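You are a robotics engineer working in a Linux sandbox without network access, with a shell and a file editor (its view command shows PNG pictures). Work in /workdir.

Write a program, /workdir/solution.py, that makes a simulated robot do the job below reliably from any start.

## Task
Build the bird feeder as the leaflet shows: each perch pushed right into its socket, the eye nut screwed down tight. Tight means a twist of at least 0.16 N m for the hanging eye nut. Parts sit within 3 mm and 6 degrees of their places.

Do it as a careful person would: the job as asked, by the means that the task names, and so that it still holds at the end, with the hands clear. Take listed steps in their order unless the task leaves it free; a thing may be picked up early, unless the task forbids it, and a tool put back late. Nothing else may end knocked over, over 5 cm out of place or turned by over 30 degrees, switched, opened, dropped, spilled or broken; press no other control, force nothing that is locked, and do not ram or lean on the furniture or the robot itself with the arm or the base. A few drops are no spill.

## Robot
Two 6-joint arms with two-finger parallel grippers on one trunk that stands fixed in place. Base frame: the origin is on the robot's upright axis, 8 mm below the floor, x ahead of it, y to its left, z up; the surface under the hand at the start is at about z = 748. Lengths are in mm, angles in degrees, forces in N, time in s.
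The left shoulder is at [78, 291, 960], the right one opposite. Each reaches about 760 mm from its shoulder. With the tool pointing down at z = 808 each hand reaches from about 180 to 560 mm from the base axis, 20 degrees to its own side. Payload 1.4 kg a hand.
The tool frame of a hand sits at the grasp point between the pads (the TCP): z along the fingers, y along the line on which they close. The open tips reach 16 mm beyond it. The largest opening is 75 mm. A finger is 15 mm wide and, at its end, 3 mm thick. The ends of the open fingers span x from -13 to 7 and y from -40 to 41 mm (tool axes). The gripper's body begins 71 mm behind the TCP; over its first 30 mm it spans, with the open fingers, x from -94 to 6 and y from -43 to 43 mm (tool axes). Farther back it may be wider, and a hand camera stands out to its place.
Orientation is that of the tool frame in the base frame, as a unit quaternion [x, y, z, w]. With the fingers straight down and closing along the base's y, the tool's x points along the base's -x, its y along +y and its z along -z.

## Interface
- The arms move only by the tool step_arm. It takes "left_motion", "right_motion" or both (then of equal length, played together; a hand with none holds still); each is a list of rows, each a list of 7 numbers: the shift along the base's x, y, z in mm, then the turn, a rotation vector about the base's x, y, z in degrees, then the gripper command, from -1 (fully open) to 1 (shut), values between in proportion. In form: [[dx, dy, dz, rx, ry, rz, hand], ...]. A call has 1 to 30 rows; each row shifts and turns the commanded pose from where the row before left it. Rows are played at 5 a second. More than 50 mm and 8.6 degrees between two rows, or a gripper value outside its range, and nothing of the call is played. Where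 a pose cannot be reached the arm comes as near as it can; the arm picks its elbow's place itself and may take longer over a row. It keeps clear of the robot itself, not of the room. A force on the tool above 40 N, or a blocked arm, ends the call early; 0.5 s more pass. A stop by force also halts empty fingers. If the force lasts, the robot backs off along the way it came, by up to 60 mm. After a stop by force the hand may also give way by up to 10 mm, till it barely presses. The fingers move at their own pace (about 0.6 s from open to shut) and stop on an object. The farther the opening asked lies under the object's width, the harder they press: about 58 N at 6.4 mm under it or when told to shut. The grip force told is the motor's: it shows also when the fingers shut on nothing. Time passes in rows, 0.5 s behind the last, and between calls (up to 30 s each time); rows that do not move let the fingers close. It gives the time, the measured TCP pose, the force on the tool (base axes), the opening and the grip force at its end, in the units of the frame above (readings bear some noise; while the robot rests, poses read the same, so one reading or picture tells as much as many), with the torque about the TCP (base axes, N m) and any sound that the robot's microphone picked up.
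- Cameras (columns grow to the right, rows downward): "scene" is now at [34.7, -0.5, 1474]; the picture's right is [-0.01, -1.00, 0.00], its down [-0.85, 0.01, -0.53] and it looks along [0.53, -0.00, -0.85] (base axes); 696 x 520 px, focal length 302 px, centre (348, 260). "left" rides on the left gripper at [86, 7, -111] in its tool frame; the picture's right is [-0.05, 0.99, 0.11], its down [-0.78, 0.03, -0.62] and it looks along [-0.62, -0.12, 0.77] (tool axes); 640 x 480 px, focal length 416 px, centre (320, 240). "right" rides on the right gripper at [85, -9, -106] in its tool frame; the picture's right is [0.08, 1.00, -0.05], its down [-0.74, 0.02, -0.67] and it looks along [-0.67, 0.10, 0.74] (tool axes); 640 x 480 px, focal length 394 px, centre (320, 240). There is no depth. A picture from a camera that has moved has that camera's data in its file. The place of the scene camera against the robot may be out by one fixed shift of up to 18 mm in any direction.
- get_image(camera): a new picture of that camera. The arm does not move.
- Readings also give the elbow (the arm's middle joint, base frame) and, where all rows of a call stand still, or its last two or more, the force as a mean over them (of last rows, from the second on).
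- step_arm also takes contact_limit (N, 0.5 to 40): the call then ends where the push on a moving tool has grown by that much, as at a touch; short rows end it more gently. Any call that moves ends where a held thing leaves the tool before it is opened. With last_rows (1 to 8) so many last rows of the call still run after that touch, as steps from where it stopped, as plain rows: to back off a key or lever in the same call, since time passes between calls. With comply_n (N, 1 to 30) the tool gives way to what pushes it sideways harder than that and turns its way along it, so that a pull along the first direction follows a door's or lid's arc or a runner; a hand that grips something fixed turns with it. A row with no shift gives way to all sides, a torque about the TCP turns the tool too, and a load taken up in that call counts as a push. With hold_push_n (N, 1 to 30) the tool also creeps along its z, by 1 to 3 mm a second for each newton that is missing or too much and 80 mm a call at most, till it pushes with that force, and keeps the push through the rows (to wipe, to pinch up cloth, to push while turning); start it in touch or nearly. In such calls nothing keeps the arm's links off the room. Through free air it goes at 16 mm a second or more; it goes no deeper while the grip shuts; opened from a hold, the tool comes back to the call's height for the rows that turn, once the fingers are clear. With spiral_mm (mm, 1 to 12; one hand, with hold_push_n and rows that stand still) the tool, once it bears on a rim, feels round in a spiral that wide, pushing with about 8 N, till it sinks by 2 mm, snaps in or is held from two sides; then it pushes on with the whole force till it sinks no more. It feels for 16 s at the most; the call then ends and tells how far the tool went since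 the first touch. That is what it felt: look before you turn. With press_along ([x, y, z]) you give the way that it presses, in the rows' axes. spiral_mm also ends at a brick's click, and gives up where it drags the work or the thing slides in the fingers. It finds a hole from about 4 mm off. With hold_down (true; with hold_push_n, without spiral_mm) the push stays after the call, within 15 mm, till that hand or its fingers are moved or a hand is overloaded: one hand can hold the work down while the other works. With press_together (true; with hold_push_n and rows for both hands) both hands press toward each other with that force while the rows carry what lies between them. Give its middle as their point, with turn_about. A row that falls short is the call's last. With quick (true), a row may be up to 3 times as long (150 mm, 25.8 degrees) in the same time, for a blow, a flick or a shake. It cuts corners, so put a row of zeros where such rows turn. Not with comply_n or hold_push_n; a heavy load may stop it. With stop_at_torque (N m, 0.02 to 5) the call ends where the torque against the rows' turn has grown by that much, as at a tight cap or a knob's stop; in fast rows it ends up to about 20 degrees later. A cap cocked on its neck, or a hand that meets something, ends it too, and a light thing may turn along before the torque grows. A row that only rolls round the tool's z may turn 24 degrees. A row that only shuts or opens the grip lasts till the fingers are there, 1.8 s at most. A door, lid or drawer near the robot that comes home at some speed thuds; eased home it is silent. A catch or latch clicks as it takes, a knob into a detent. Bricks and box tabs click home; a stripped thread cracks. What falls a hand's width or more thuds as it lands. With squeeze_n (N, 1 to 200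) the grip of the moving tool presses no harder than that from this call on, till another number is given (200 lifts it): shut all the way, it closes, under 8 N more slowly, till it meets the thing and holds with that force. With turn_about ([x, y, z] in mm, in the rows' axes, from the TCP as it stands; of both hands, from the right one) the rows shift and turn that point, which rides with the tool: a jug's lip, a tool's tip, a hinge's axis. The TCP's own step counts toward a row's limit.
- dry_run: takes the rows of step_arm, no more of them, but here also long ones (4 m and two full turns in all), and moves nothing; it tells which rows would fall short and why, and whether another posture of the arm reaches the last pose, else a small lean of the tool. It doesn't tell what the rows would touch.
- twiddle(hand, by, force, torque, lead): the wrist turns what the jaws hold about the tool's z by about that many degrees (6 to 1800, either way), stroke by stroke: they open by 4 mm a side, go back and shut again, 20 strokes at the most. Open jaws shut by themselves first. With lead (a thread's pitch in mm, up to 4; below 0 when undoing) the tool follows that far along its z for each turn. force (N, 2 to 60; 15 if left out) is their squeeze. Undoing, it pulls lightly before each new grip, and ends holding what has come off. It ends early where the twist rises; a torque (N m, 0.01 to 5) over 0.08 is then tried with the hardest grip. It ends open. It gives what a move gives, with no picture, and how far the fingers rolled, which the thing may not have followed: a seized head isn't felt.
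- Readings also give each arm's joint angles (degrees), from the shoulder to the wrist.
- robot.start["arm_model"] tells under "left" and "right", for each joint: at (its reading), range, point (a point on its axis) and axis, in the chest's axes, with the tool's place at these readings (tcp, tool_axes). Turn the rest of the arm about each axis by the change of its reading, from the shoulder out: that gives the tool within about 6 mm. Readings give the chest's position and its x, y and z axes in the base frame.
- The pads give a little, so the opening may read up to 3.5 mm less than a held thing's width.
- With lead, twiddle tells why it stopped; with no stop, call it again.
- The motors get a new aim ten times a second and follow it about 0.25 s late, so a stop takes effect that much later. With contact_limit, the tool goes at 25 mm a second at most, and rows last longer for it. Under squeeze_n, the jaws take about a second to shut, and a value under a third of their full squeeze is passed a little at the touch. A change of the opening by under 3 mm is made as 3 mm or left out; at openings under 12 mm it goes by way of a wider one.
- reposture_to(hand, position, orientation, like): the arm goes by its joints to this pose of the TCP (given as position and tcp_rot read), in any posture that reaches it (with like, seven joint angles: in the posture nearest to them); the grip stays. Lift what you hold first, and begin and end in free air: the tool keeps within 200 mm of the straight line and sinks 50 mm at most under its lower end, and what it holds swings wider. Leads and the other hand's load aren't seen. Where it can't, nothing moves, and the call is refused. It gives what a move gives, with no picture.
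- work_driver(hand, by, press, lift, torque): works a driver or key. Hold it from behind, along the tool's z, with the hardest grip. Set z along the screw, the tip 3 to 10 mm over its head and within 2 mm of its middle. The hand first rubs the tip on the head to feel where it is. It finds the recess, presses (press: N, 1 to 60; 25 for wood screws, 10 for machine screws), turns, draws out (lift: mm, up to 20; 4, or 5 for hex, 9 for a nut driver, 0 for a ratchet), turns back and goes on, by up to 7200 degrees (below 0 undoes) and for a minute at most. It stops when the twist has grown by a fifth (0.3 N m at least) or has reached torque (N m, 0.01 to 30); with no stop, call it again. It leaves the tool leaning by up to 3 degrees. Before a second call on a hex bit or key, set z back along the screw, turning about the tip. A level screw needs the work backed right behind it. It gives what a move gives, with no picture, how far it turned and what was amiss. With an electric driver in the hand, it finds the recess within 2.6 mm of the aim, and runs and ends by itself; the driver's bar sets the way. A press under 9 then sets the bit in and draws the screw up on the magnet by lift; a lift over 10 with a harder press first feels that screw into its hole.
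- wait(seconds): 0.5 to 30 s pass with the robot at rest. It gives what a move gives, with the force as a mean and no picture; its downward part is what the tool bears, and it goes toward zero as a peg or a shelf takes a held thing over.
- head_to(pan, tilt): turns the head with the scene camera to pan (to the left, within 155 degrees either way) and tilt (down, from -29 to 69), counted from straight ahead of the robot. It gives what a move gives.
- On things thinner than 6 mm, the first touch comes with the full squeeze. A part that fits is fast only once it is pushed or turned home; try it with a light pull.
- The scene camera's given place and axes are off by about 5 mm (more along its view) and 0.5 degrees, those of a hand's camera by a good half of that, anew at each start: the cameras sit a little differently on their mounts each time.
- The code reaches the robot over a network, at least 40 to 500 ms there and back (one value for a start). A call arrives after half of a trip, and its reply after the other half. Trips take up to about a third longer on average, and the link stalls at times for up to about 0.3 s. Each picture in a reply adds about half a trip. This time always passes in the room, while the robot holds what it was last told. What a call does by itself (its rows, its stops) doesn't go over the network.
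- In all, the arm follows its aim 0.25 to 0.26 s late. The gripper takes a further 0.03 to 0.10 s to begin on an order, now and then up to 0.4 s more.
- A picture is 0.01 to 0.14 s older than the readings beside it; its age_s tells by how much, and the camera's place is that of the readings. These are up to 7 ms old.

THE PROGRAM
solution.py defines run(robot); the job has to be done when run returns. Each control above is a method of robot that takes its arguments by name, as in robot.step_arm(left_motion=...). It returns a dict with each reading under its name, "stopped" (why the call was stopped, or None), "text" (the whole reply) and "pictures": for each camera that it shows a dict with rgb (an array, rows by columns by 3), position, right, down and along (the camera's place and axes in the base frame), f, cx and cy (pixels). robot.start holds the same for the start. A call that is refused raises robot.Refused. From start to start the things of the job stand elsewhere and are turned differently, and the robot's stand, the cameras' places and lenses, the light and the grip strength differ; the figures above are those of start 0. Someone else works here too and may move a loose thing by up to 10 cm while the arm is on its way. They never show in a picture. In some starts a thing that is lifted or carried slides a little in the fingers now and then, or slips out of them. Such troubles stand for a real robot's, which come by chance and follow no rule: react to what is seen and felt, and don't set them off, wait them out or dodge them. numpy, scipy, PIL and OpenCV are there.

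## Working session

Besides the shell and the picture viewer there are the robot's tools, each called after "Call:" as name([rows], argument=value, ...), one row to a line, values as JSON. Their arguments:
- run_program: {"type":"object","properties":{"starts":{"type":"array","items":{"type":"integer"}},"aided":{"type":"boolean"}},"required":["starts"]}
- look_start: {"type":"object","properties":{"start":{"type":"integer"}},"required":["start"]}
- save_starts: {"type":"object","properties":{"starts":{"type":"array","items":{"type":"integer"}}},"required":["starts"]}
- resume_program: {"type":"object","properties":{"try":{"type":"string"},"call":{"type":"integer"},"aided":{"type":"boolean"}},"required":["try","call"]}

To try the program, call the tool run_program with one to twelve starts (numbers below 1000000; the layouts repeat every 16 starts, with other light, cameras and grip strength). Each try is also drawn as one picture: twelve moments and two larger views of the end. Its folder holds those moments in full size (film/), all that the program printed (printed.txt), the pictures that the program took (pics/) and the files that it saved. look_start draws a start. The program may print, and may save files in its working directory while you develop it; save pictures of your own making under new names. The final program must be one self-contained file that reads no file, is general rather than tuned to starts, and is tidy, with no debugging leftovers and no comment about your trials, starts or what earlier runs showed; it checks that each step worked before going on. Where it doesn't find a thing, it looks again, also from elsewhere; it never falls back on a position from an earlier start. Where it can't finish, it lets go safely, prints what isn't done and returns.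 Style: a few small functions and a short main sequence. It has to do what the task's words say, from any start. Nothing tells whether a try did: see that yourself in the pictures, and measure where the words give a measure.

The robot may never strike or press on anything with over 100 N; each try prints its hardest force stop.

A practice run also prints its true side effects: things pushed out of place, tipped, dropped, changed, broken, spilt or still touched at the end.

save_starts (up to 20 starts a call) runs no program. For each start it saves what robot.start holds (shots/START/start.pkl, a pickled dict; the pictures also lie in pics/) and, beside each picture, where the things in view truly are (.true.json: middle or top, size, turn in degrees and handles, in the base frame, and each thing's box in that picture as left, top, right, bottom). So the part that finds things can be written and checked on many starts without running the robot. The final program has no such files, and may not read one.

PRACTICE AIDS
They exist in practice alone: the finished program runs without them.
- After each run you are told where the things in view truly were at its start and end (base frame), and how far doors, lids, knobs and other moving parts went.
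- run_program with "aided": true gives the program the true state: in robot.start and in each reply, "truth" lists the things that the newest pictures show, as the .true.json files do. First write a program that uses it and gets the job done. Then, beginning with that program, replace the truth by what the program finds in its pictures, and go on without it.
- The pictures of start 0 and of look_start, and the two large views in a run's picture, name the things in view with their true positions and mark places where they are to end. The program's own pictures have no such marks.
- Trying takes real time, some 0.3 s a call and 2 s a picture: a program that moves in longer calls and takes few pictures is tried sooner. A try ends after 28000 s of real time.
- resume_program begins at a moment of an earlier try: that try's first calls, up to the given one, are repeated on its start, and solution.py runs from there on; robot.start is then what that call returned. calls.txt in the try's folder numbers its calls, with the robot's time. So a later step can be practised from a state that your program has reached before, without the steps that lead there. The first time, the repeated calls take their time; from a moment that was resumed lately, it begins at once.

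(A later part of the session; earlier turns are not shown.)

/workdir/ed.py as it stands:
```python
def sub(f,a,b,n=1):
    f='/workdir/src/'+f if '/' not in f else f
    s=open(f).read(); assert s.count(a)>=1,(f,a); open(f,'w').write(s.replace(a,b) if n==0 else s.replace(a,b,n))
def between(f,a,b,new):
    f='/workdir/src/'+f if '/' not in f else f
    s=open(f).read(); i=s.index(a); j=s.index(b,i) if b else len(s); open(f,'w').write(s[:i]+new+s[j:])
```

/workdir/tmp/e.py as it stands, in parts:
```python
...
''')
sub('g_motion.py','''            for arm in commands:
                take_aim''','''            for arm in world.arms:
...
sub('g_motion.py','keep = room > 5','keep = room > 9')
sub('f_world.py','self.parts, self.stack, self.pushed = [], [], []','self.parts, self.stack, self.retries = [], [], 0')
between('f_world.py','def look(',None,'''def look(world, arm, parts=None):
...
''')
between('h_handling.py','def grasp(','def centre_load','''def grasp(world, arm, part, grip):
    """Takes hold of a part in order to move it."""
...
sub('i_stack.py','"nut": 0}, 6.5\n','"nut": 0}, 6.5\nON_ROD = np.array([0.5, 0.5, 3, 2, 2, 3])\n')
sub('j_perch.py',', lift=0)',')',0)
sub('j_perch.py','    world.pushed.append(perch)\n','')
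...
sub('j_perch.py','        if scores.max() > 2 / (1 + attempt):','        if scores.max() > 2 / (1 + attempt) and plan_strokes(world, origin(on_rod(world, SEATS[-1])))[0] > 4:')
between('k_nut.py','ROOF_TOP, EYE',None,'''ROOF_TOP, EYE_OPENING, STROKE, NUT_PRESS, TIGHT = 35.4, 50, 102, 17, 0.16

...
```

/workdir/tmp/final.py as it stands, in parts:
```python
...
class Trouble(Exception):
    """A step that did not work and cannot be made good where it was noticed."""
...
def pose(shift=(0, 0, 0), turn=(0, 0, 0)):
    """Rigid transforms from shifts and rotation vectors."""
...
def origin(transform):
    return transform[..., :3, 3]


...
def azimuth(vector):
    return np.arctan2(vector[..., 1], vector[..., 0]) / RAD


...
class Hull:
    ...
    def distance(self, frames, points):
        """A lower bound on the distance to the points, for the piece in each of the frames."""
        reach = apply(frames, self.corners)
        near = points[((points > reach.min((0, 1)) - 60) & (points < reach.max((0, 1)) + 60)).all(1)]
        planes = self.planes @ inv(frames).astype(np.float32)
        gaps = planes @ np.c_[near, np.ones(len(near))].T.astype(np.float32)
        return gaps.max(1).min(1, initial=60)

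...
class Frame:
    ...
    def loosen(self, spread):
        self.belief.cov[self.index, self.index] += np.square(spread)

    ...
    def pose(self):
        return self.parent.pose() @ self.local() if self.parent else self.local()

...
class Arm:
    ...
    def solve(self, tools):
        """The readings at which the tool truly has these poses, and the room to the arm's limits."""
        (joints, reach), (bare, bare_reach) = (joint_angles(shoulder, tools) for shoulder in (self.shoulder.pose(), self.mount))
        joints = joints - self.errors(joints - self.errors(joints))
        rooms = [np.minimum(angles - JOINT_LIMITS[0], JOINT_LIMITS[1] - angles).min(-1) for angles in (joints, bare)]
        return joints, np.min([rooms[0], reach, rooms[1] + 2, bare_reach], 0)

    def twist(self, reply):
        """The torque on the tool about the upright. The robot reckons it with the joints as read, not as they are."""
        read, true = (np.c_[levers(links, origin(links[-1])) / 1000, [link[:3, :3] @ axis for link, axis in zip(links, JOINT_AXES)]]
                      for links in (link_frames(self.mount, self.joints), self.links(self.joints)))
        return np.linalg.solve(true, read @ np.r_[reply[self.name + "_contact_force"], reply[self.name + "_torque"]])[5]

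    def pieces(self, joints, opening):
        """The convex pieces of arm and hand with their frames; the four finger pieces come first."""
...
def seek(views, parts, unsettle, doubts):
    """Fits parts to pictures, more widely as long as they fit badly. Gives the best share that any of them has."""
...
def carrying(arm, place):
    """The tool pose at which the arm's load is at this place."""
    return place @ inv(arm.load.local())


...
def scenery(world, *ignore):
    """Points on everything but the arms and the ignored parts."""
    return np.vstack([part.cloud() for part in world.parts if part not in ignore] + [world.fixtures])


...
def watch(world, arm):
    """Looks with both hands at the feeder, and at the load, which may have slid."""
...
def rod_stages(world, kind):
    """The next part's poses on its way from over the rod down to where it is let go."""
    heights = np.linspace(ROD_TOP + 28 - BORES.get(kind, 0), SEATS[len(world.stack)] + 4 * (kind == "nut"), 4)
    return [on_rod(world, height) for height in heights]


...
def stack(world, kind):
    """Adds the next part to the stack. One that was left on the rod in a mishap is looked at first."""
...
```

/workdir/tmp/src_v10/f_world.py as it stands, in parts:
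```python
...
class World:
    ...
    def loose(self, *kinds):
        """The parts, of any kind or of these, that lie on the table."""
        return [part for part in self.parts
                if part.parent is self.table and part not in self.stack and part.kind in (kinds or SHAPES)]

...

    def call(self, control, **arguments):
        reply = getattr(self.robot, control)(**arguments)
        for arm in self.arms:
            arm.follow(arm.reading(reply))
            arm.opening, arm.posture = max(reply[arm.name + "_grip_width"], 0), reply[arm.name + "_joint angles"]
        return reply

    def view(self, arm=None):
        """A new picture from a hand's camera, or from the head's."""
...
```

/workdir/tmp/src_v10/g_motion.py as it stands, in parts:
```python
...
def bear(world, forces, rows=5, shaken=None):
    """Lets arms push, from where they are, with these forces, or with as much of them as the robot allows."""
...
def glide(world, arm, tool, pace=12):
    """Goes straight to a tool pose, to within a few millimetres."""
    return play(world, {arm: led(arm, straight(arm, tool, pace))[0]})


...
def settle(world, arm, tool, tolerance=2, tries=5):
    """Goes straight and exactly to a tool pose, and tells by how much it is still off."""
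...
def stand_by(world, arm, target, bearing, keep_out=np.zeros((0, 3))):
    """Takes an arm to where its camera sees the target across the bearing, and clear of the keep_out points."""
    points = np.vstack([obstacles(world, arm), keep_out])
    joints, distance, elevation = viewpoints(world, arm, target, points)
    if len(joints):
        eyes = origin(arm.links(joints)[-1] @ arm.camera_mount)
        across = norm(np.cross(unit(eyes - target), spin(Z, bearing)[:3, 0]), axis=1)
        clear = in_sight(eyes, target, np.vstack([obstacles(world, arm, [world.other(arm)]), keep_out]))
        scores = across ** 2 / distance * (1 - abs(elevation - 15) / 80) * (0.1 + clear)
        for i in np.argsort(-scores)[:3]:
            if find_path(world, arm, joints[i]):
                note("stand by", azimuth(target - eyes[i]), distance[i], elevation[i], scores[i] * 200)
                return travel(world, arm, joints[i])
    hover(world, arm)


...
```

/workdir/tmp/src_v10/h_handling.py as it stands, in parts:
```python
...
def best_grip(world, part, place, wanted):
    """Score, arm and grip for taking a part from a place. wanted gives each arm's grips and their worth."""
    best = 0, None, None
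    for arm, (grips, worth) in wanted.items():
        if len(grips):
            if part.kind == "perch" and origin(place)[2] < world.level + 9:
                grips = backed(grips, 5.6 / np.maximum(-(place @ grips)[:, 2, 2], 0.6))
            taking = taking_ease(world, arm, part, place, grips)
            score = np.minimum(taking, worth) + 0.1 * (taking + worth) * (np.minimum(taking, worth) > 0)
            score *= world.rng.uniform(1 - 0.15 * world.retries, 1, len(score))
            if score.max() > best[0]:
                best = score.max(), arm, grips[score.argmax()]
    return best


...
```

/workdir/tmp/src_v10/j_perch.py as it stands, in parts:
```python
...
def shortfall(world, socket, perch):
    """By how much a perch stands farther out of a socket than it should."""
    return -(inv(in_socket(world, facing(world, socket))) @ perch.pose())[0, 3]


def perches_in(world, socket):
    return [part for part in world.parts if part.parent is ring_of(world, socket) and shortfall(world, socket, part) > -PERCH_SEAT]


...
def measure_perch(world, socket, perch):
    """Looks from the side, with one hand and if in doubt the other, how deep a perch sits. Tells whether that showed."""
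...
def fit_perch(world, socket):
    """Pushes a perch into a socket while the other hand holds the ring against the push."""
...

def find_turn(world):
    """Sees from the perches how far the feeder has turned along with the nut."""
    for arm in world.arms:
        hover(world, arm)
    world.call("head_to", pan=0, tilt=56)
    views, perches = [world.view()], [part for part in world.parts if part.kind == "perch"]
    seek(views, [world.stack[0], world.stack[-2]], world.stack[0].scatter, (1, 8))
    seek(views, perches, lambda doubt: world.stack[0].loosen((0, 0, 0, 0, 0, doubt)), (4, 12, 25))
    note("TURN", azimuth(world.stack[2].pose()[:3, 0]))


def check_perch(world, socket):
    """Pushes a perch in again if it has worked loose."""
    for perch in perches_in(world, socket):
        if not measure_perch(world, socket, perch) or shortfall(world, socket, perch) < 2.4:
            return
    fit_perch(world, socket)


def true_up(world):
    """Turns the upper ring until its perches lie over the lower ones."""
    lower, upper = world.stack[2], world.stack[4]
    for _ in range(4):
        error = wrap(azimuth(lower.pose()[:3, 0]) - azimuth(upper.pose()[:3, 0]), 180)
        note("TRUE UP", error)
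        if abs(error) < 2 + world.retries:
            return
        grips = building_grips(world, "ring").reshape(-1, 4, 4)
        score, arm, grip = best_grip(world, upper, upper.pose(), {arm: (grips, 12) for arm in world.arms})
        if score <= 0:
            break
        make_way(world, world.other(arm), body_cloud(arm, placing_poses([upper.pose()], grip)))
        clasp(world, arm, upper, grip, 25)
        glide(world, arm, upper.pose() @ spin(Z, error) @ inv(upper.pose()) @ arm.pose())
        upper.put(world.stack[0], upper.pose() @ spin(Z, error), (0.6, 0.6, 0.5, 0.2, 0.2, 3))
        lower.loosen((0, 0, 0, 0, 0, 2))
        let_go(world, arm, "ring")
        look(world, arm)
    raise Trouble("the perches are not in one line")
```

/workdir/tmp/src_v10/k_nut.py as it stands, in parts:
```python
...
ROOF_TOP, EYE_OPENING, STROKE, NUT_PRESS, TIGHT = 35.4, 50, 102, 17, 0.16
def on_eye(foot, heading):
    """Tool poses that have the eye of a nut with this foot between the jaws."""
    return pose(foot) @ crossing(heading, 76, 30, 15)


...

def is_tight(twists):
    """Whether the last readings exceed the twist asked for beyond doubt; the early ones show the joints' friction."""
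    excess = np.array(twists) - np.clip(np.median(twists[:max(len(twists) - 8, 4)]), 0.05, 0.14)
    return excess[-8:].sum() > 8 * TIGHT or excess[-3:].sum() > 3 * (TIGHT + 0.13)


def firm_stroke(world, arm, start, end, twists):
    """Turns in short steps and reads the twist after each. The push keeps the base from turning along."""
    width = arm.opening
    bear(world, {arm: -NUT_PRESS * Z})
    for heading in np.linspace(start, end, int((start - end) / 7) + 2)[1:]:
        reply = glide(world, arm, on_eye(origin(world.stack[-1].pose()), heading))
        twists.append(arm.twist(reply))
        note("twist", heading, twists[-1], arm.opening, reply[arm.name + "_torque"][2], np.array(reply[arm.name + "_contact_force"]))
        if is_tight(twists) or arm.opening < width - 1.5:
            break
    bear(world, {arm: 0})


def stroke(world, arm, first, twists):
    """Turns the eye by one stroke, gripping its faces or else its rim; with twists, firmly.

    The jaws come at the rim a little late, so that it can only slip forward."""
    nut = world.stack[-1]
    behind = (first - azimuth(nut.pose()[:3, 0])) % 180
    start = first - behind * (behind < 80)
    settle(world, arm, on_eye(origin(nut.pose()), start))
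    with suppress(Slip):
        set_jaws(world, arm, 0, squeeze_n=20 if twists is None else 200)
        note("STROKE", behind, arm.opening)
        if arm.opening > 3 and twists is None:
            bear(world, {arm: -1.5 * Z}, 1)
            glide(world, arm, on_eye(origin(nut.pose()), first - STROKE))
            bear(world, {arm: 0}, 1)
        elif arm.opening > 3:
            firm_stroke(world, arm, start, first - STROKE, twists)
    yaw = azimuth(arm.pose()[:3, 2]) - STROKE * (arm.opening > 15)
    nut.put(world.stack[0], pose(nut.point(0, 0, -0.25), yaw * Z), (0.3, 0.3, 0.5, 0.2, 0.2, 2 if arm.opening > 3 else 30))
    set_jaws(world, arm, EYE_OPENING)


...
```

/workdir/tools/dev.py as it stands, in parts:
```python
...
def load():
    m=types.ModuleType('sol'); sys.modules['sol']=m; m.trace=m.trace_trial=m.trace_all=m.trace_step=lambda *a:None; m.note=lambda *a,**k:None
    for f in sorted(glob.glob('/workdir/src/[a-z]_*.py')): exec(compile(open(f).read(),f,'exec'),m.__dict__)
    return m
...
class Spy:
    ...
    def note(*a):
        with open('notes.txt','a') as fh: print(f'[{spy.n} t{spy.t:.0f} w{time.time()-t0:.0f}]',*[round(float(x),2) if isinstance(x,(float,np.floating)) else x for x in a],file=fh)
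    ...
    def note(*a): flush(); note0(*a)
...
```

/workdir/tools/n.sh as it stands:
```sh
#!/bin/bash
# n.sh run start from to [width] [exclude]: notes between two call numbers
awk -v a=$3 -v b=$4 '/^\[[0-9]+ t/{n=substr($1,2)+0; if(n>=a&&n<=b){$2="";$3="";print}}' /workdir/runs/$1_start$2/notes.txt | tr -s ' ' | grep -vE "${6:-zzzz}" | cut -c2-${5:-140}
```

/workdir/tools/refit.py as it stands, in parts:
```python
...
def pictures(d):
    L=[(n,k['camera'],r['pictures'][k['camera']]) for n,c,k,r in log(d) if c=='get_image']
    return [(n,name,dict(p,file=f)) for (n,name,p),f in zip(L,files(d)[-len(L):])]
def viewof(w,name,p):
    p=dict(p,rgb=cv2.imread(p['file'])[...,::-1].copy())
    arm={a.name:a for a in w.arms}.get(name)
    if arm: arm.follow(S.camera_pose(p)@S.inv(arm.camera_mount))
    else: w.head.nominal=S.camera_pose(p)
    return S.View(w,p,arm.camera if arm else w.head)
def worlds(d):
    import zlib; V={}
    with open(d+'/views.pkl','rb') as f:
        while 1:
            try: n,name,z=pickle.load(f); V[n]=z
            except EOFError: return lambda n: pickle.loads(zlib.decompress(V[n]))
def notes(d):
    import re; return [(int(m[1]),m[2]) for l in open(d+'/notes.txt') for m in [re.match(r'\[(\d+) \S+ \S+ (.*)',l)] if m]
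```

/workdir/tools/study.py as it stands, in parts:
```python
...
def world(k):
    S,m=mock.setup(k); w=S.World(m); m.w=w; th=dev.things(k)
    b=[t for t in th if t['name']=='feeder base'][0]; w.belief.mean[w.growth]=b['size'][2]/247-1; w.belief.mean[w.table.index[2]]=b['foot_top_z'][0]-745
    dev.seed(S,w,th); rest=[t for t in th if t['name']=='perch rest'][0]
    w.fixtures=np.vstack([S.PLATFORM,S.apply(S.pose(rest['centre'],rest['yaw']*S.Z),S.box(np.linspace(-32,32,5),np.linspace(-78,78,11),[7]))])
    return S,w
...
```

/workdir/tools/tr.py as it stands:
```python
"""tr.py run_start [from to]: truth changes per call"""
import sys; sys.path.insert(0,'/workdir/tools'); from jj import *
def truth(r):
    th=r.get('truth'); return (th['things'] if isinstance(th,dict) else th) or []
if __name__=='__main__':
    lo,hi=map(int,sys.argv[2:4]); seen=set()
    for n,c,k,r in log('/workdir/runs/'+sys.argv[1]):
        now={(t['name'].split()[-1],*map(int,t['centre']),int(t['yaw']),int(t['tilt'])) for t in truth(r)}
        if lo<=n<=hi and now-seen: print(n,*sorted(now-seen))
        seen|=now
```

```bash
cd /workdir; export OMP_NUM_THREADS=1 PYTHONPATH=$PYTHONPATH:/workdir; python - <<'E'
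import sys,glob; sys.path.insert(0,'/workdir/tools'); from jj import *
for d in sorted(glob.glob('/workdir/runs/041_*')):
  print(d[-2:],[(n,l[7:40]) for n,c,k,r in log(d) for l in r['text'].splitlines() if 'heard' in l],end='; ')
E
echo; tools/n.sh 041 73 715 800 200 | grep -E "scene|seek perch|STROKE|STOPP|gap" | cut -c1-230; python tools/tr.py 041_start73 715 795 | grep -oE "^[0-9]+|'(nut|base)'[^)]*" | tr -d "'," | tr '\n' ' ' | sed -E 's/ (7[0-9][0-9]) /\n\1 /g' | grep -E "nut|base" | cut -c1-80 | tr '\n' ';'
```

```text
65 []; 66 []; 70 []; 71 []; 72 []; 73 []; 74 []; 75 [(796, 'thud, thud')]; 76 []; 77 []; 78 []; 79 []; 
719 STOPPED stopped in row 3 (right hand): the held thing left the tool; the commanded pose is now the measured one []
724 gap 0.73
727 STROKE 158.8 5.4
748 gap 0.87
751 STROKE 98.09 29.6
762 gap 0.94
766 STROKE 136.86 29.6
776 gap 0.82
779 STROKE 129.85 29.6
788 gap 0.91
793 look793 scene base:.64/8 roof:.98/0
793 look793 scene perch:.66/2 perch:.73/5 perch:.52/15 perch:.54/1 perch:.60/5 perch:.67/3 perch:.67/4 perch:.72/13 perch:.66/2 perch:.72/0 perch:.52/13 perch:.54/1
793 seek perch [0.61 0.51 0.43]
715 nut 606 -67 1001 -56 0;716 nut 606 -67 1001 -63 0;717 nut 606 -67 1001 -70 0;718 nut 606 -67 1001 -78 0;719 nut 607 -67 1001 -129 0;720 nut 606 -67 1001 -129 0;721 727 base 606 -68 869 177 0 nut 606 -68 1001 -107 0;729 nut 607 -68 1001 -107 0;730 base 607 -68 869 177 0 nut 607 -68 1001 -114 0;731 nut 607 -67 1001 -121 0;732 nut 607 -68 1001 -128 0;733 base 607 -67 869 177 0 nut 607 -67 1001 -134 0;734 nut 607 -67 1001 -141 0;735 nut 607 -67 1001 -147 0;736 nut 607 -67 1001 -154 0;737 base 606 -63 869 173 0 nut 607 -62 1001 -161 0;738 base 607 -59 869 170 0 nut 607 -59 1001 -167 0;739 base 607 -56 869 167 0 nut 607 -56 1001 -173 0;740 base 607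 -55 869 166 0 nut 607 -55 1001 -180 0;741 base 608 -52 869 164 0 nut 608 -52 1001 174 0;742 base 608 -51 869 163 0 nut 608 -51 1001 168 0;743 base 609 -50 869 161 0 nut 609 -50 1001 162 0;744 base 610 -49 869 160 0 nut 610 -49 1001 155 0;745 base 610 -48 869 160 0 nut 610 -48 1001 155 0;751 base 611 -49 869 160 0 nut 611 -48 1001 155 0;753 754 nut 610 -49 1001 154 0;756 nut 610 -49 1001 153 0;759 760 base 610 -49 869 161 0;766 base 611 -49 869 161 0 nut 611 -49 1001 155 0;779 nut 612 -49 1001 155 0;781 782 nut 611 -49 1001 151 0;783 nut 611 -49 1001 146 0;784 base 608 -48 869 156 0 nut 608 -48 1001 141 0;
```

```bash
cd /workdir; export OMP_NUM_THREADS=1 PYTHONPATH=$PYTHONPATH:/workdir; cat > tmp/e5.py <<'E'
import sys; sys.path.insert(0,'/workdir/tools'); from refit import *
from tr import truth
for d in sorted(glob.glob(f'/workdir/runs/{sys.argv[1]}_*')):
    if not glob.glob(d+'/ck_tight*.pkl'): continue
    N=notes(d); n0=[n for n,t in N if 'CHECKPOINT tight' in t][0]
    P=pictures(d); L=log(d); out=[]
    n1=max(n for n,name,p in P if n<=n0)
    for mode in ('last','side'):
        w=worlds(d)(n1); y0=S.azimuth(w.stack[2].pose()[:3,0]); views=[]
        for cam in ('left','right'):
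            n,name,p=[x for x in P if x[1]==cam and x[0]>n0][0] if mode=='side' else [x for x in P if x[1]==cam and x[0]<=n0][-1]
            views.append(viewof(w,name,p))
        perches=[p for p in w.parts if p.kind=='perch']
        S.seek(views,[w.stack[0],w.stack[-2]],w.stack[0].scatter,(1,8))
        sh=S.seek(views, perches, lambda doubt: w.stack[0].loosen((0, 0, 0, 0, 0, doubt)), (6, 15, 25))
        out.append('%s %.1f (%.2f)'%(mode,S.azimuth(w.stack[2].pose()[:3,0])%180,sh))
    T=truth(L[-1][3])
    print(d[-2:],'before %.1f'%(y0%180),*out,[t['yaw']%180 for t in T if 'ring' in t['name']])
E
(python tmp/e5.py 039 > tmp/a.txt & python tmp/e5.py 041; wait; cat tmp/a.txt)
```

```text
65 before 70.6 last 66.8 (0.84) side 67.7 (1.00) [66.0, 68.0]
66 before 77.4 last 77.4 (0.00) side 76.5 (1.00) [76.0, 76.0]
70 before 97.8 last 97.8 (0.00) side 96.5 (1.00) [98.0, 96.0]
71 before 69.7 last 69.7 (0.00) side 64.7 (1.00) [64.0, 64.0]
72 before 59.5 last 59.5 (0.00) side 52.9 (1.00) [53.0, 55.0]
73 before 87.3 last 87.3 (0.00) side 66.6 (1.00) [66.0, 67.0]
74 before 68.5 last 66.7 (0.69) side 61.7 (1.00) [62.0, 65.0]
75 before 107.5 last 107.5 (0.00) side 108.8 (0.62) [143.0, 143.0]
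76 before 49.6 last 49.6 (0.00) side 48.5 (1.00) [50.0, 49.0]
77 before 98.4 last 98.3 (0.00) side 96.9 (1.00) [97.0, 98.0]
78 before 101.2 last 101.2 (0.00) side 91.1 (0.91) [90.0, 89.0]
79 before 88.1 last 88.1 (0.00) side 75.1 (1.00) [74.0, 76.0]
48 before 76.3 last 76.3 (0.00) side 77.3 (0.98) [77.0, 76.0]
51 before 99.7 last 99.7 (0.00) side 98.7 (1.00) [99.0, 99.0]
52 before 141.2 last 122.6 (0.76) side 123.8 (0.98) [124.0, 124.0]
53 before 99.5 last 98.2 (0.95) side 98.9 (0.97) [99.0, 99.0]
60 before 61.4 last 61.4 (0.00) side 52.9 (1.00) [53.0, 53.0]
63 before 88.3 last 88.3 (0.00) side 71.1 (1.00) [72.0, 73.0]
```

```bash
cd /workdir; export OMP_NUM_THREADS=1 PYTHONPATH=$PYTHONPATH:/workdir; python - <<'E'
from ed import *
between('j_perch.py','def find_turn(','def true_up(','''def find_turn(world):
    """Sees from the perches how far the feeder has turned along with the nut."""
    base, perches = world.stack[0], [part for part in world.parts if part.kind == "perch"]
    for arm in world.arms:
        stand_by(world, arm, origin(world.stack[3].pose()), world.line)
    views = [world.view(arm) for arm in world.arms]
    seek(views, [base, world.stack[-2]], base.scatter, (1, 8))
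    if seek(views, perches, lambda doubt: base.loosen((0, 0, 0, 0, 0, doubt)), (6, 15, 25)) < 0.7:
        raise Trouble("the perches cannot be made out")
    note("TURN", azimuth(world.stack[2].pose()[:3, 0]))


def check_perch(world, socket):
    """Pushes a perch in again if it has worked loose."""
    for perch in perches_in(world, socket):
        if not measure_perch(world, socket, perch):
            raise Trouble("the perch cannot be made out")
        if shortfall(world, socket, perch) < 2.4:
            return
    fit_perch(world, socket)


''')
sub('g_motion.py','''* (0.1 + clear)
''','''* (0.1 + clear) * world.whims(len(eyes))
''')
sub('h_handling.py','score *= world.rng.uniform(1 - 0.15 * world.retries, 1, len(score))','score *= world.whims(len(score))')
sub('f_world.py','''    def call(self''','''    def whims(self, count):
        """Factors on scores that make a choice vary the more, the more often a step has failed."""
        return self.rng.uniform(1 - 0.15 * self.retries, 1, count)

    def call(self''')
between('k_nut.py','def is_tight(','    with suppress(Slip):','''def is_tight(twists):
    """Whether the last readings exceed the twist asked for beyond doubt; the early ones show the joints' friction."""
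    excess = np.sort(twists[-8:]) - np.clip(np.median(twists[:max(len(twists) - 8, 4)]), 0.05, 0.14)
    return excess.sum() > 8 * TIGHT or excess[-3:].sum() > 3 * (TIGHT + 0.13)


def firm_stroke(world, arm, start, end, twists):
    """Turns in short steps and reads the twist after each. The push keeps the base from turning along.

    Jaws that ride over the eye's rim are turned back, since they would snap shut and whirl the feeder round."""
    width, foot = arm.opening, origin(world.stack[-1].pose())
    bear(world, {arm: -NUT_PRESS * Z})
    for heading in np.linspace(start, end, int((start - end) / 7) + 2)[1:]:
        reply = glide(world, arm, on_eye(foot, heading))
        width = max(width, arm.opening)
        note("twist", heading, arm.twist(reply), arm.opening, reply[arm.name + "_torque"][2], np.array(reply[arm.name + "_contact_force"]))
        if 15 < arm.opening < width - 0.75:
            glide(world, arm, on_eye(foot, heading + np.arccos(1 - (width - arm.opening) / 26) / RAD))
            break
        twists.append(arm.twist(reply))
        if is_tight(twists):
            break
    bear(world, {arm: 0})


def stroke(world, arm, first, twists):
    """Turns the eye by one stroke, gripping its faces or else its rim; with twists, firmly.

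    The jaws come at the rim a little late, so that it can only slip forward."""
    nut = world.stack[-1]
    behind = (first - azimuth(nut.pose()[:3, 0])) % 180
    start = first - (behind if behind < 94 else max(behind - STROKE, 0))
    settle(world, arm, on_eye(origin(nut.pose()), start))
''')
E
echo 66; tools/n.sh 041 66 212 228 110 "look|seek"; tools/n.sh 041 66 345 400 110 "look|seek"; python tools/tr.py 041_start66 214 227 | sed "s/[(),']//g" | cut -c1-100 | tr '\n' ';'
```

```text
66
213 watch [-1.2 -1.45 0.04 -0.26 -0.15 1.62]
217 watch [-1.57 -1.97 -0.06 -0.64 0.11 0.16]
218 settle [ 1.58 -1.32 -1.12 -0.09 -0. -0.35]
219 settle [-0.42 -0.28 -0.46 0.04 -0.05 -0.18]
221 watch [-1.43 -1.76 0.15 0.03 -0.23 -1.05]
221 line up [-0.57 0.49 -5.15]
222 settle [-0.35 -0.33 -3. -0.29 0.27 0.26]
222 thrust -0.48
223 pressed 2.2
225 entered 5.61 [-0.75 -2.11 -5.61]
227 watch [-0.77 -0.82 0.13 1.54 -1.2 -1.56]
227 TROUBLE the tube has slid too far in the fingers
345 settle [-1.86 0.06 -0.45 -0.08 0.09 0.11]
346 settle [ 0.49 1.57 0.87 0.13 -0.16 -0.01]
347 settle [-1.4 -0.24 -0.73 -0.22 0.28 0.16]
349 watch [-5.53 -0.38 -2.59 -0. -7.05 1.38]
349 line up [8.18 2.38 0.28]
350 settle [ 1. 0.42 -2.7 -0. 0.16 0.25]
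351 settle [ 1.36 1.82 1.77 0.07 -0.13 0.04]
352 settle [-0.43 1.55 0.69 0.19 -0.33 0.05]
354 watch [-6.37 -0.43 -2.14 -0.06 -7.12 1.28]
354 line up [6.54 3.32 0.72]
355 settle [-0.37 0.94 -0.41 0.01 0.1 0.15]
357 watch [-6.24 -0.36 -2.62 -0.06 -6.74 1.44]
357 line up [ 1.53 5.21 -0.06]
357 TROUBLE a place is out of the right arm's reach
372 TROUBLE a place is out of the right arm's reach
390 PERCH 2 12.59 right
390 FETCH perch 6.51 right 81.51 42.27
393 settle [-0.56 1.55 0.28 -0.17 0.22 0.18]
395 settle [-1.07 -0.97 -1.16 -0.13 0.24 0.14]
396 grip perch 6.6 [-1.05 -1.16 -1.25 -0.16 0.25 0.09]
398 stand by -40.0 300 20 0.67
214 tube 487 108 1043 -108 1;215 tube 486 107 854 -109 0;218 tube 488 115 832 -107 1;219 tube 490 113 831 -108 1;222 base 490 114 862 3 0 perch 477 52 759 79 3 tube 490 114 827 -107 0;223 perch 476 51 759 79 3 tube 489 113 825 -107 0;224 perch 475 52 759 78 4 perch 504 175 759 77 5 ring 489 114 773 -103 0 tube 488 113 820 -107 2;225 perch 475 52 759 78 3 perch 504 175 759 76 5 tube 489 113 821 -107 2;
```

```bash
cd /workdir; export OMP_NUM_THREADS=1 PYTHONPATH=$PYTHONPATH:/workdir; cat > tmp/e6.py <<'E'
import sys; sys.path.insert(0,'/workdir/tools'); from refit import *
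for st,n in ((66,227),(76,247),(79,71)):
    d=f'/workdir/runs/041_start{st}'; N=notes(d); P=[x for x in pictures(d) if x[0]<=n][-2:]
    print(st,[t.strip() for m,t in N if m<=n and 'FETCH' in t][-1],[t.strip() for m,t in N if m<=n and 'watch' in t][-3:])
    w=worlds(d)(P[-1][0]); arm=[a for a in w.arms if a.load][0]
    views=[viewof(w,*p[1:]) for p in P]; it=iter(views); w.view=lambda a:next(it); S.watch(w,arm)
    kind=arm.load.kind; low=S.rod_stages(w,kind)[-1]; turn=max(S.TURNS[kind],key=lambda t:((low@t)[:3,:3]*arm.load.pose()[:3,:3]).sum())
    tool=S.carrying(arm,low@turn); j,room=arm.solve(tool[None]); pts=S.scenery(w,arm.load)
    print('  room',room,np.array([h.distance(f,pts)[0] for h,f in arm.pieces(j,arm.opening)]),'pitch',np.arccos(-tool[2,2])/S.RAD)
E
python tmp/e6.py; grep -h -E "FETCH (cone|tube|ring)" runs/041_*/notes.txt | awk '{printf "%s %.0f/%.0f, ",substr($5,1,1),$6,$9}'; echo; tools/n.sh 041 66 318 345 110 "look|seek"; python tools/tr.py 041_start66 320 390 | sed "s/[(),']//g" | cut -c1-60 | tr '\n' ';'
```

```text
66 FETCH tube 6.99 right 49.99 58.0 ['watch [-1.57 -1.97 -0.06 -0.64  0.11  0.16]', 'watch [-1.43 -1.76  0.15  0.03 -0.23 -1.05]', 'watch [-0.77 -0.82  0.13  1.54 -1.2  -1.56]']
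  room [68.51] [17.13 16.67 25.16 25.29 -0.71 27.25 60.   57.25 44.18 60.   60.  ] pitch 56.32762580408292
76 FETCH tube 6.41 left 49.99 58.0 ['watch [-1.39 -1.68 -9.51  0.84 -0.77 -7.62]', 'watch [-1.46 -1.85 -9.37  0.92 -0.96 -7.77]', 'watch [-1.23 -1.54 -9.53  1.27 -1.13 -6.83]']
  room [65.68] [23.39 23.29 26.08 27.3  -0.91 25.89 60.   60.   30.95 60.   60.  ] pitch 56.29419935872886
79 FETCH cone 4.41 left -60.0 55.0 ['watch [ 0.64  0.12  0.26 -0.22  0.11 -0.22]', 'watch [ 0.7  -0.09  0.21 -0.28  0.14 -0.21]', 'watch [ 0.85 -0.91  0.21 -2.7  -0.56 -0.43]']
  room [49.92] [ 3.67  4.04  2.39  4.61 -1.81 25.21 16.14 18.2  43.8  60.   60.  ] pitch 52.36921979115384
c 3/55, r 6/58, t 9/58, r 12/58, t 15/55, c 5/55, r 9/61, t 7/58, t 7/58, r 13/58, t 15/58, c 4/55, r 4/61, t 8/58, r 14/58, t 15/46, c 7/58, r 8/61, t 8/58, r 14/58, t 15/46, c 5/55, r 9/61, t 8/58, r 1/61, t 1/61, c 8/58, r 12/61, t 7/61, r 0/64, t 15/58, c 7/58, r 10/61, t 9/58, r 15/58, t 15/46, c 6/58, r 9/61, t 6/58, r 13/58, t 15/55, c 7/58, r 8/61, t 6/58, t 6/58, r 9/58, r 14/61, t 15/55, c 4/55, r 8/61, t 8/58, r 9/58, t 15/46, c 6/58, r 6/58, t 6/58, r 13/58, t 15/46, c 4/55, c 5/55, r 4/58, t 7/58, r 9/61, t 15/46, 
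322 PLACED ring [-0.52 0.3 -0.71] 0.17 0.21
322 CHECKPOINT upper_ring call 322
322 STEP third perch
322 PERCH 2 12.59 right
322 FETCH perch 10.2 right 67.84 42.27
325 settle [ 0.13 2.48 -0.38 0.07 -0.15 0.13]
327 settle [ 1.85 0.42 -0.14 0.27 0.05 0.14]
328 grip perch 6.6 [ 0.7 -0.53 -0.57 0.09 0.21 0.22]
330 stand by -0.0 240 5 0.8
333 watch [-4.91 -0.33 -2.58 0.01 -7.22 1.43]
336 watch [-4.64 -0.38 -2.84 0.01 -7.21 1.38]
339 settle [-0.4 -1.7 -0.17 0.27 0.17 -0.13]
341 settle [-1.51 0.51 -0.63 -0.04 -0.06 0.01]
342 grip ring 56.1 [-0.75 0.99 -0.8 0.12 -0.26 0.13]
344 watch [-5.08 -0.38 -2.7 0.02 -7.15 1.43]
345 settle [-1.86 0.06 -0.45 -0.08 0.09 0.11]
327 rest 482 -27 747 -81 0;329 perch 498 -12 798 88 11;330 perch 472 10 873 77 33;334 perch 466 24 852 80 34;342 ring 492 116 867 80 2 tube 490 115 820 -107 1;345 perch 470 34 854 80 34 tube 490 115 820 -107 2;346 perch 467 33 853 80 34;347 perch 469 34 855 80 34;350 perch 472 32 858 80 34;351 perch 472 31 853 81 35;352 perch 471 33 854 81 35 tube 490 115 820 -106 1;354 perch 471 33 855 81 35;355 perch 476 31 855 80 35;359 perch 477 18 853 80 35;360 perch 472 16 897 80 35;361 tube 489 114 819 -106 0;364 perch 62 -500 1040 -92 26;365 perch 63 -500 1040 -92 26;372 perch 62 -500 1040 -92 27;375 perch 60 -500 1040 -92 27;383 perch 60 -500 1041 -92 27;384 perch 511 -114 786 -17 4;386 perch 510 -115 746 -18 4;388 perch 507 -126 743 -18 158;
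```

```bash
cd /workdir && ls && wc -l src/*.py && cat src/k_nut.py
```

```text
ed.py
exp.py
pics
runs
shots
solution.py
src
start0
tmp
tools
   118 src/a_geometry.py
   143 src/b_shapes.py
   102 src/c_belief.py
   164 src/d_arm.py
   220 src/e_vision.py
    99 src/f_world.py
   292 src/g_motion.py
   335 src/h_handling.py
    91 src/i_stack.py
   250 src/j_perch.py
    99 src/k_nut.py
   195 src/l_detect.py
    62 src/m_survey.py
    97 src/z_main.py
  2267 total
# ---------------------------------------------------------------- the eye nut

ROOF_TOP, EYE_OPENING, STROKE, NUT_PRESS, TIGHT = 35.4, 50, 102, 17, 0.16


def on_eye(foot, heading):
    """Tool poses that have the eye of a nut with this foot between the jaws."""
    return pose(foot) @ crossing(heading, 76, 30, 15)


def plan_strokes(world, foot):
    """Score, arm and first heading for the easiest clockwise stroke."""
    headings, plans = np.arange(-180, 180, 6), []
    for arm in world.arms:
        stages = placing_poses([np.eye(4)], on_eye(foot, headings))
        scores = ease(world, arm, stages, scenery(world, *world.stack[len(SEATS) - 1:]), EYE_OPENING)
        scores = np.min([np.roll(scores, shift) for shift in range(STROKE // 6 + 1)], 0)
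        plans.append((scores.max(), arm, headings[scores.argmax()]))
    note("STROKES", np.array([plan[::2] for plan in plans]).ravel())
    return max(plans, key=lambda plan: plan[0])


def is_tight(twists):
    """Whether the last readings exceed the twist asked for beyond doubt; the early ones show the joints' friction."""
    excess = np.sort(twists[-8:]) - np.clip(np.median(twists[:max(len(twists) - 8, 4)]), 0.05, 0.14)
    return excess.sum() > 8 * TIGHT or excess[-3:].sum() > 3 * (TIGHT + 0.13)


def firm_stroke(world, arm, start, end, twists):
    """Turns in short steps and reads the twist after each. The push keeps the base from turning along.

    Jaws that ride over the eye's rim are turned back, since they would snap shut and whirl the feeder round."""
    width, foot = arm.opening, origin(world.stack[-1].pose())
    bear(world, {arm: -NUT_PRESS * Z})
    for heading in np.linspace(start, end, int((start - end) / 7) + 2)[1:]:
        reply = glide(world, arm, on_eye(foot, heading))
        width = max(width, arm.opening)
        note("twist", heading, arm.twist(reply), arm.opening, reply[arm.name + "_torque"][2], np.array(reply[arm.name + "_contact_force"]))
        if 15 < arm.opening < width - 0.75:
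            glide(world, arm, on_eye(foot, heading + np.arccos(1 - (width - arm.opening) / 26) / RAD))
            break
        twists.append(arm.twist(reply))
        if is_tight(twists):
            break
    bear(world, {arm: 0})


def stroke(world, arm, first, twists):
    """Turns the eye by one stroke, gripping its faces or else its rim; with twists, firmly.

    The jaws come at the rim a little late, so that it can only slip forward."""
    nut = world.stack[-1]
    behind = (first - azimuth(nut.pose()[:3, 0])) % 180
    start = first - (behind if behind < 94 else max(behind - STROKE, 0))
    settle(world, arm, on_eye(origin(nut.pose()), start))
    with suppress(Slip):
        set_jaws(world, arm, 0, squeeze_n=20 if twists is None else 200)
        note("STROKE", behind, arm.opening)
        if arm.opening > 3 and twists is None:
            bear(world, {arm: -1.5 * Z}, 1)
            glide(world, arm, on_eye(origin(nut.pose()), first - STROKE))
            bear(world, {arm: 0}, 1)
        elif arm.opening > 3:
            firm_stroke(world, arm, start, first - STROKE, twists)
    yaw = azimuth(arm.pose()[:3, 2]) - STROKE * (arm.opening > 15)
    nut.put(world.stack[0], pose(nut.point(0, 0, -0.25), yaw * Z), (0.3, 0.3, 0.5, 0.2, 0.2, 2 if arm.opening > 3 else 30))
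    set_jaws(world, arm, EYE_OPENING)


def nut_gap(world):
    """Measures how far the nut stands over the roof."""
    base, roof, nut = world.stack[0], *world.stack[-2:]
    if not seek([world.view(eye) for eye in world.arms], [roof, nut], base.scatter, (1, 8)):
        raise Trouble("the nut is not where it was")
    note("gap", nut.point(0, 0, 0)[2] - roof.point(0, 0, ROOF_TOP)[2])
    return nut.point(0, 0, 0)[2] - roof.point(0, 0, ROOF_TOP)[2]


def screw_down(world):
    """Runs the nut down in light strokes and tightens it in firm ones."""
    foot = origin(world.stack[-1].pose())
    score, arm, first = plan_strokes(world, foot)
    if score <= 0:
        raise Trouble("the nut is out of reach")
    arm.grip, twists = EYE_OPENING, []
    tools = on_eye(foot, first - STROKE * np.array([0.3, 0, 1, 0.5]))
    attend(world, arm, foot, [*backed(tools, 70), *tools])
    for _ in range(20):
        if nut_gap(world) < 1.3:
            break
        stroke(world, arm, first, None)
    for _ in range(9):
        stroke(world, arm, first, twists)
        if nut_gap(world) < 1.6 and twists and is_tight(twists):
            with suppress(Trouble):
                glide(world, arm, backed(arm.pose(), 70))
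            return
    raise Trouble("the nut does not get tight")
```

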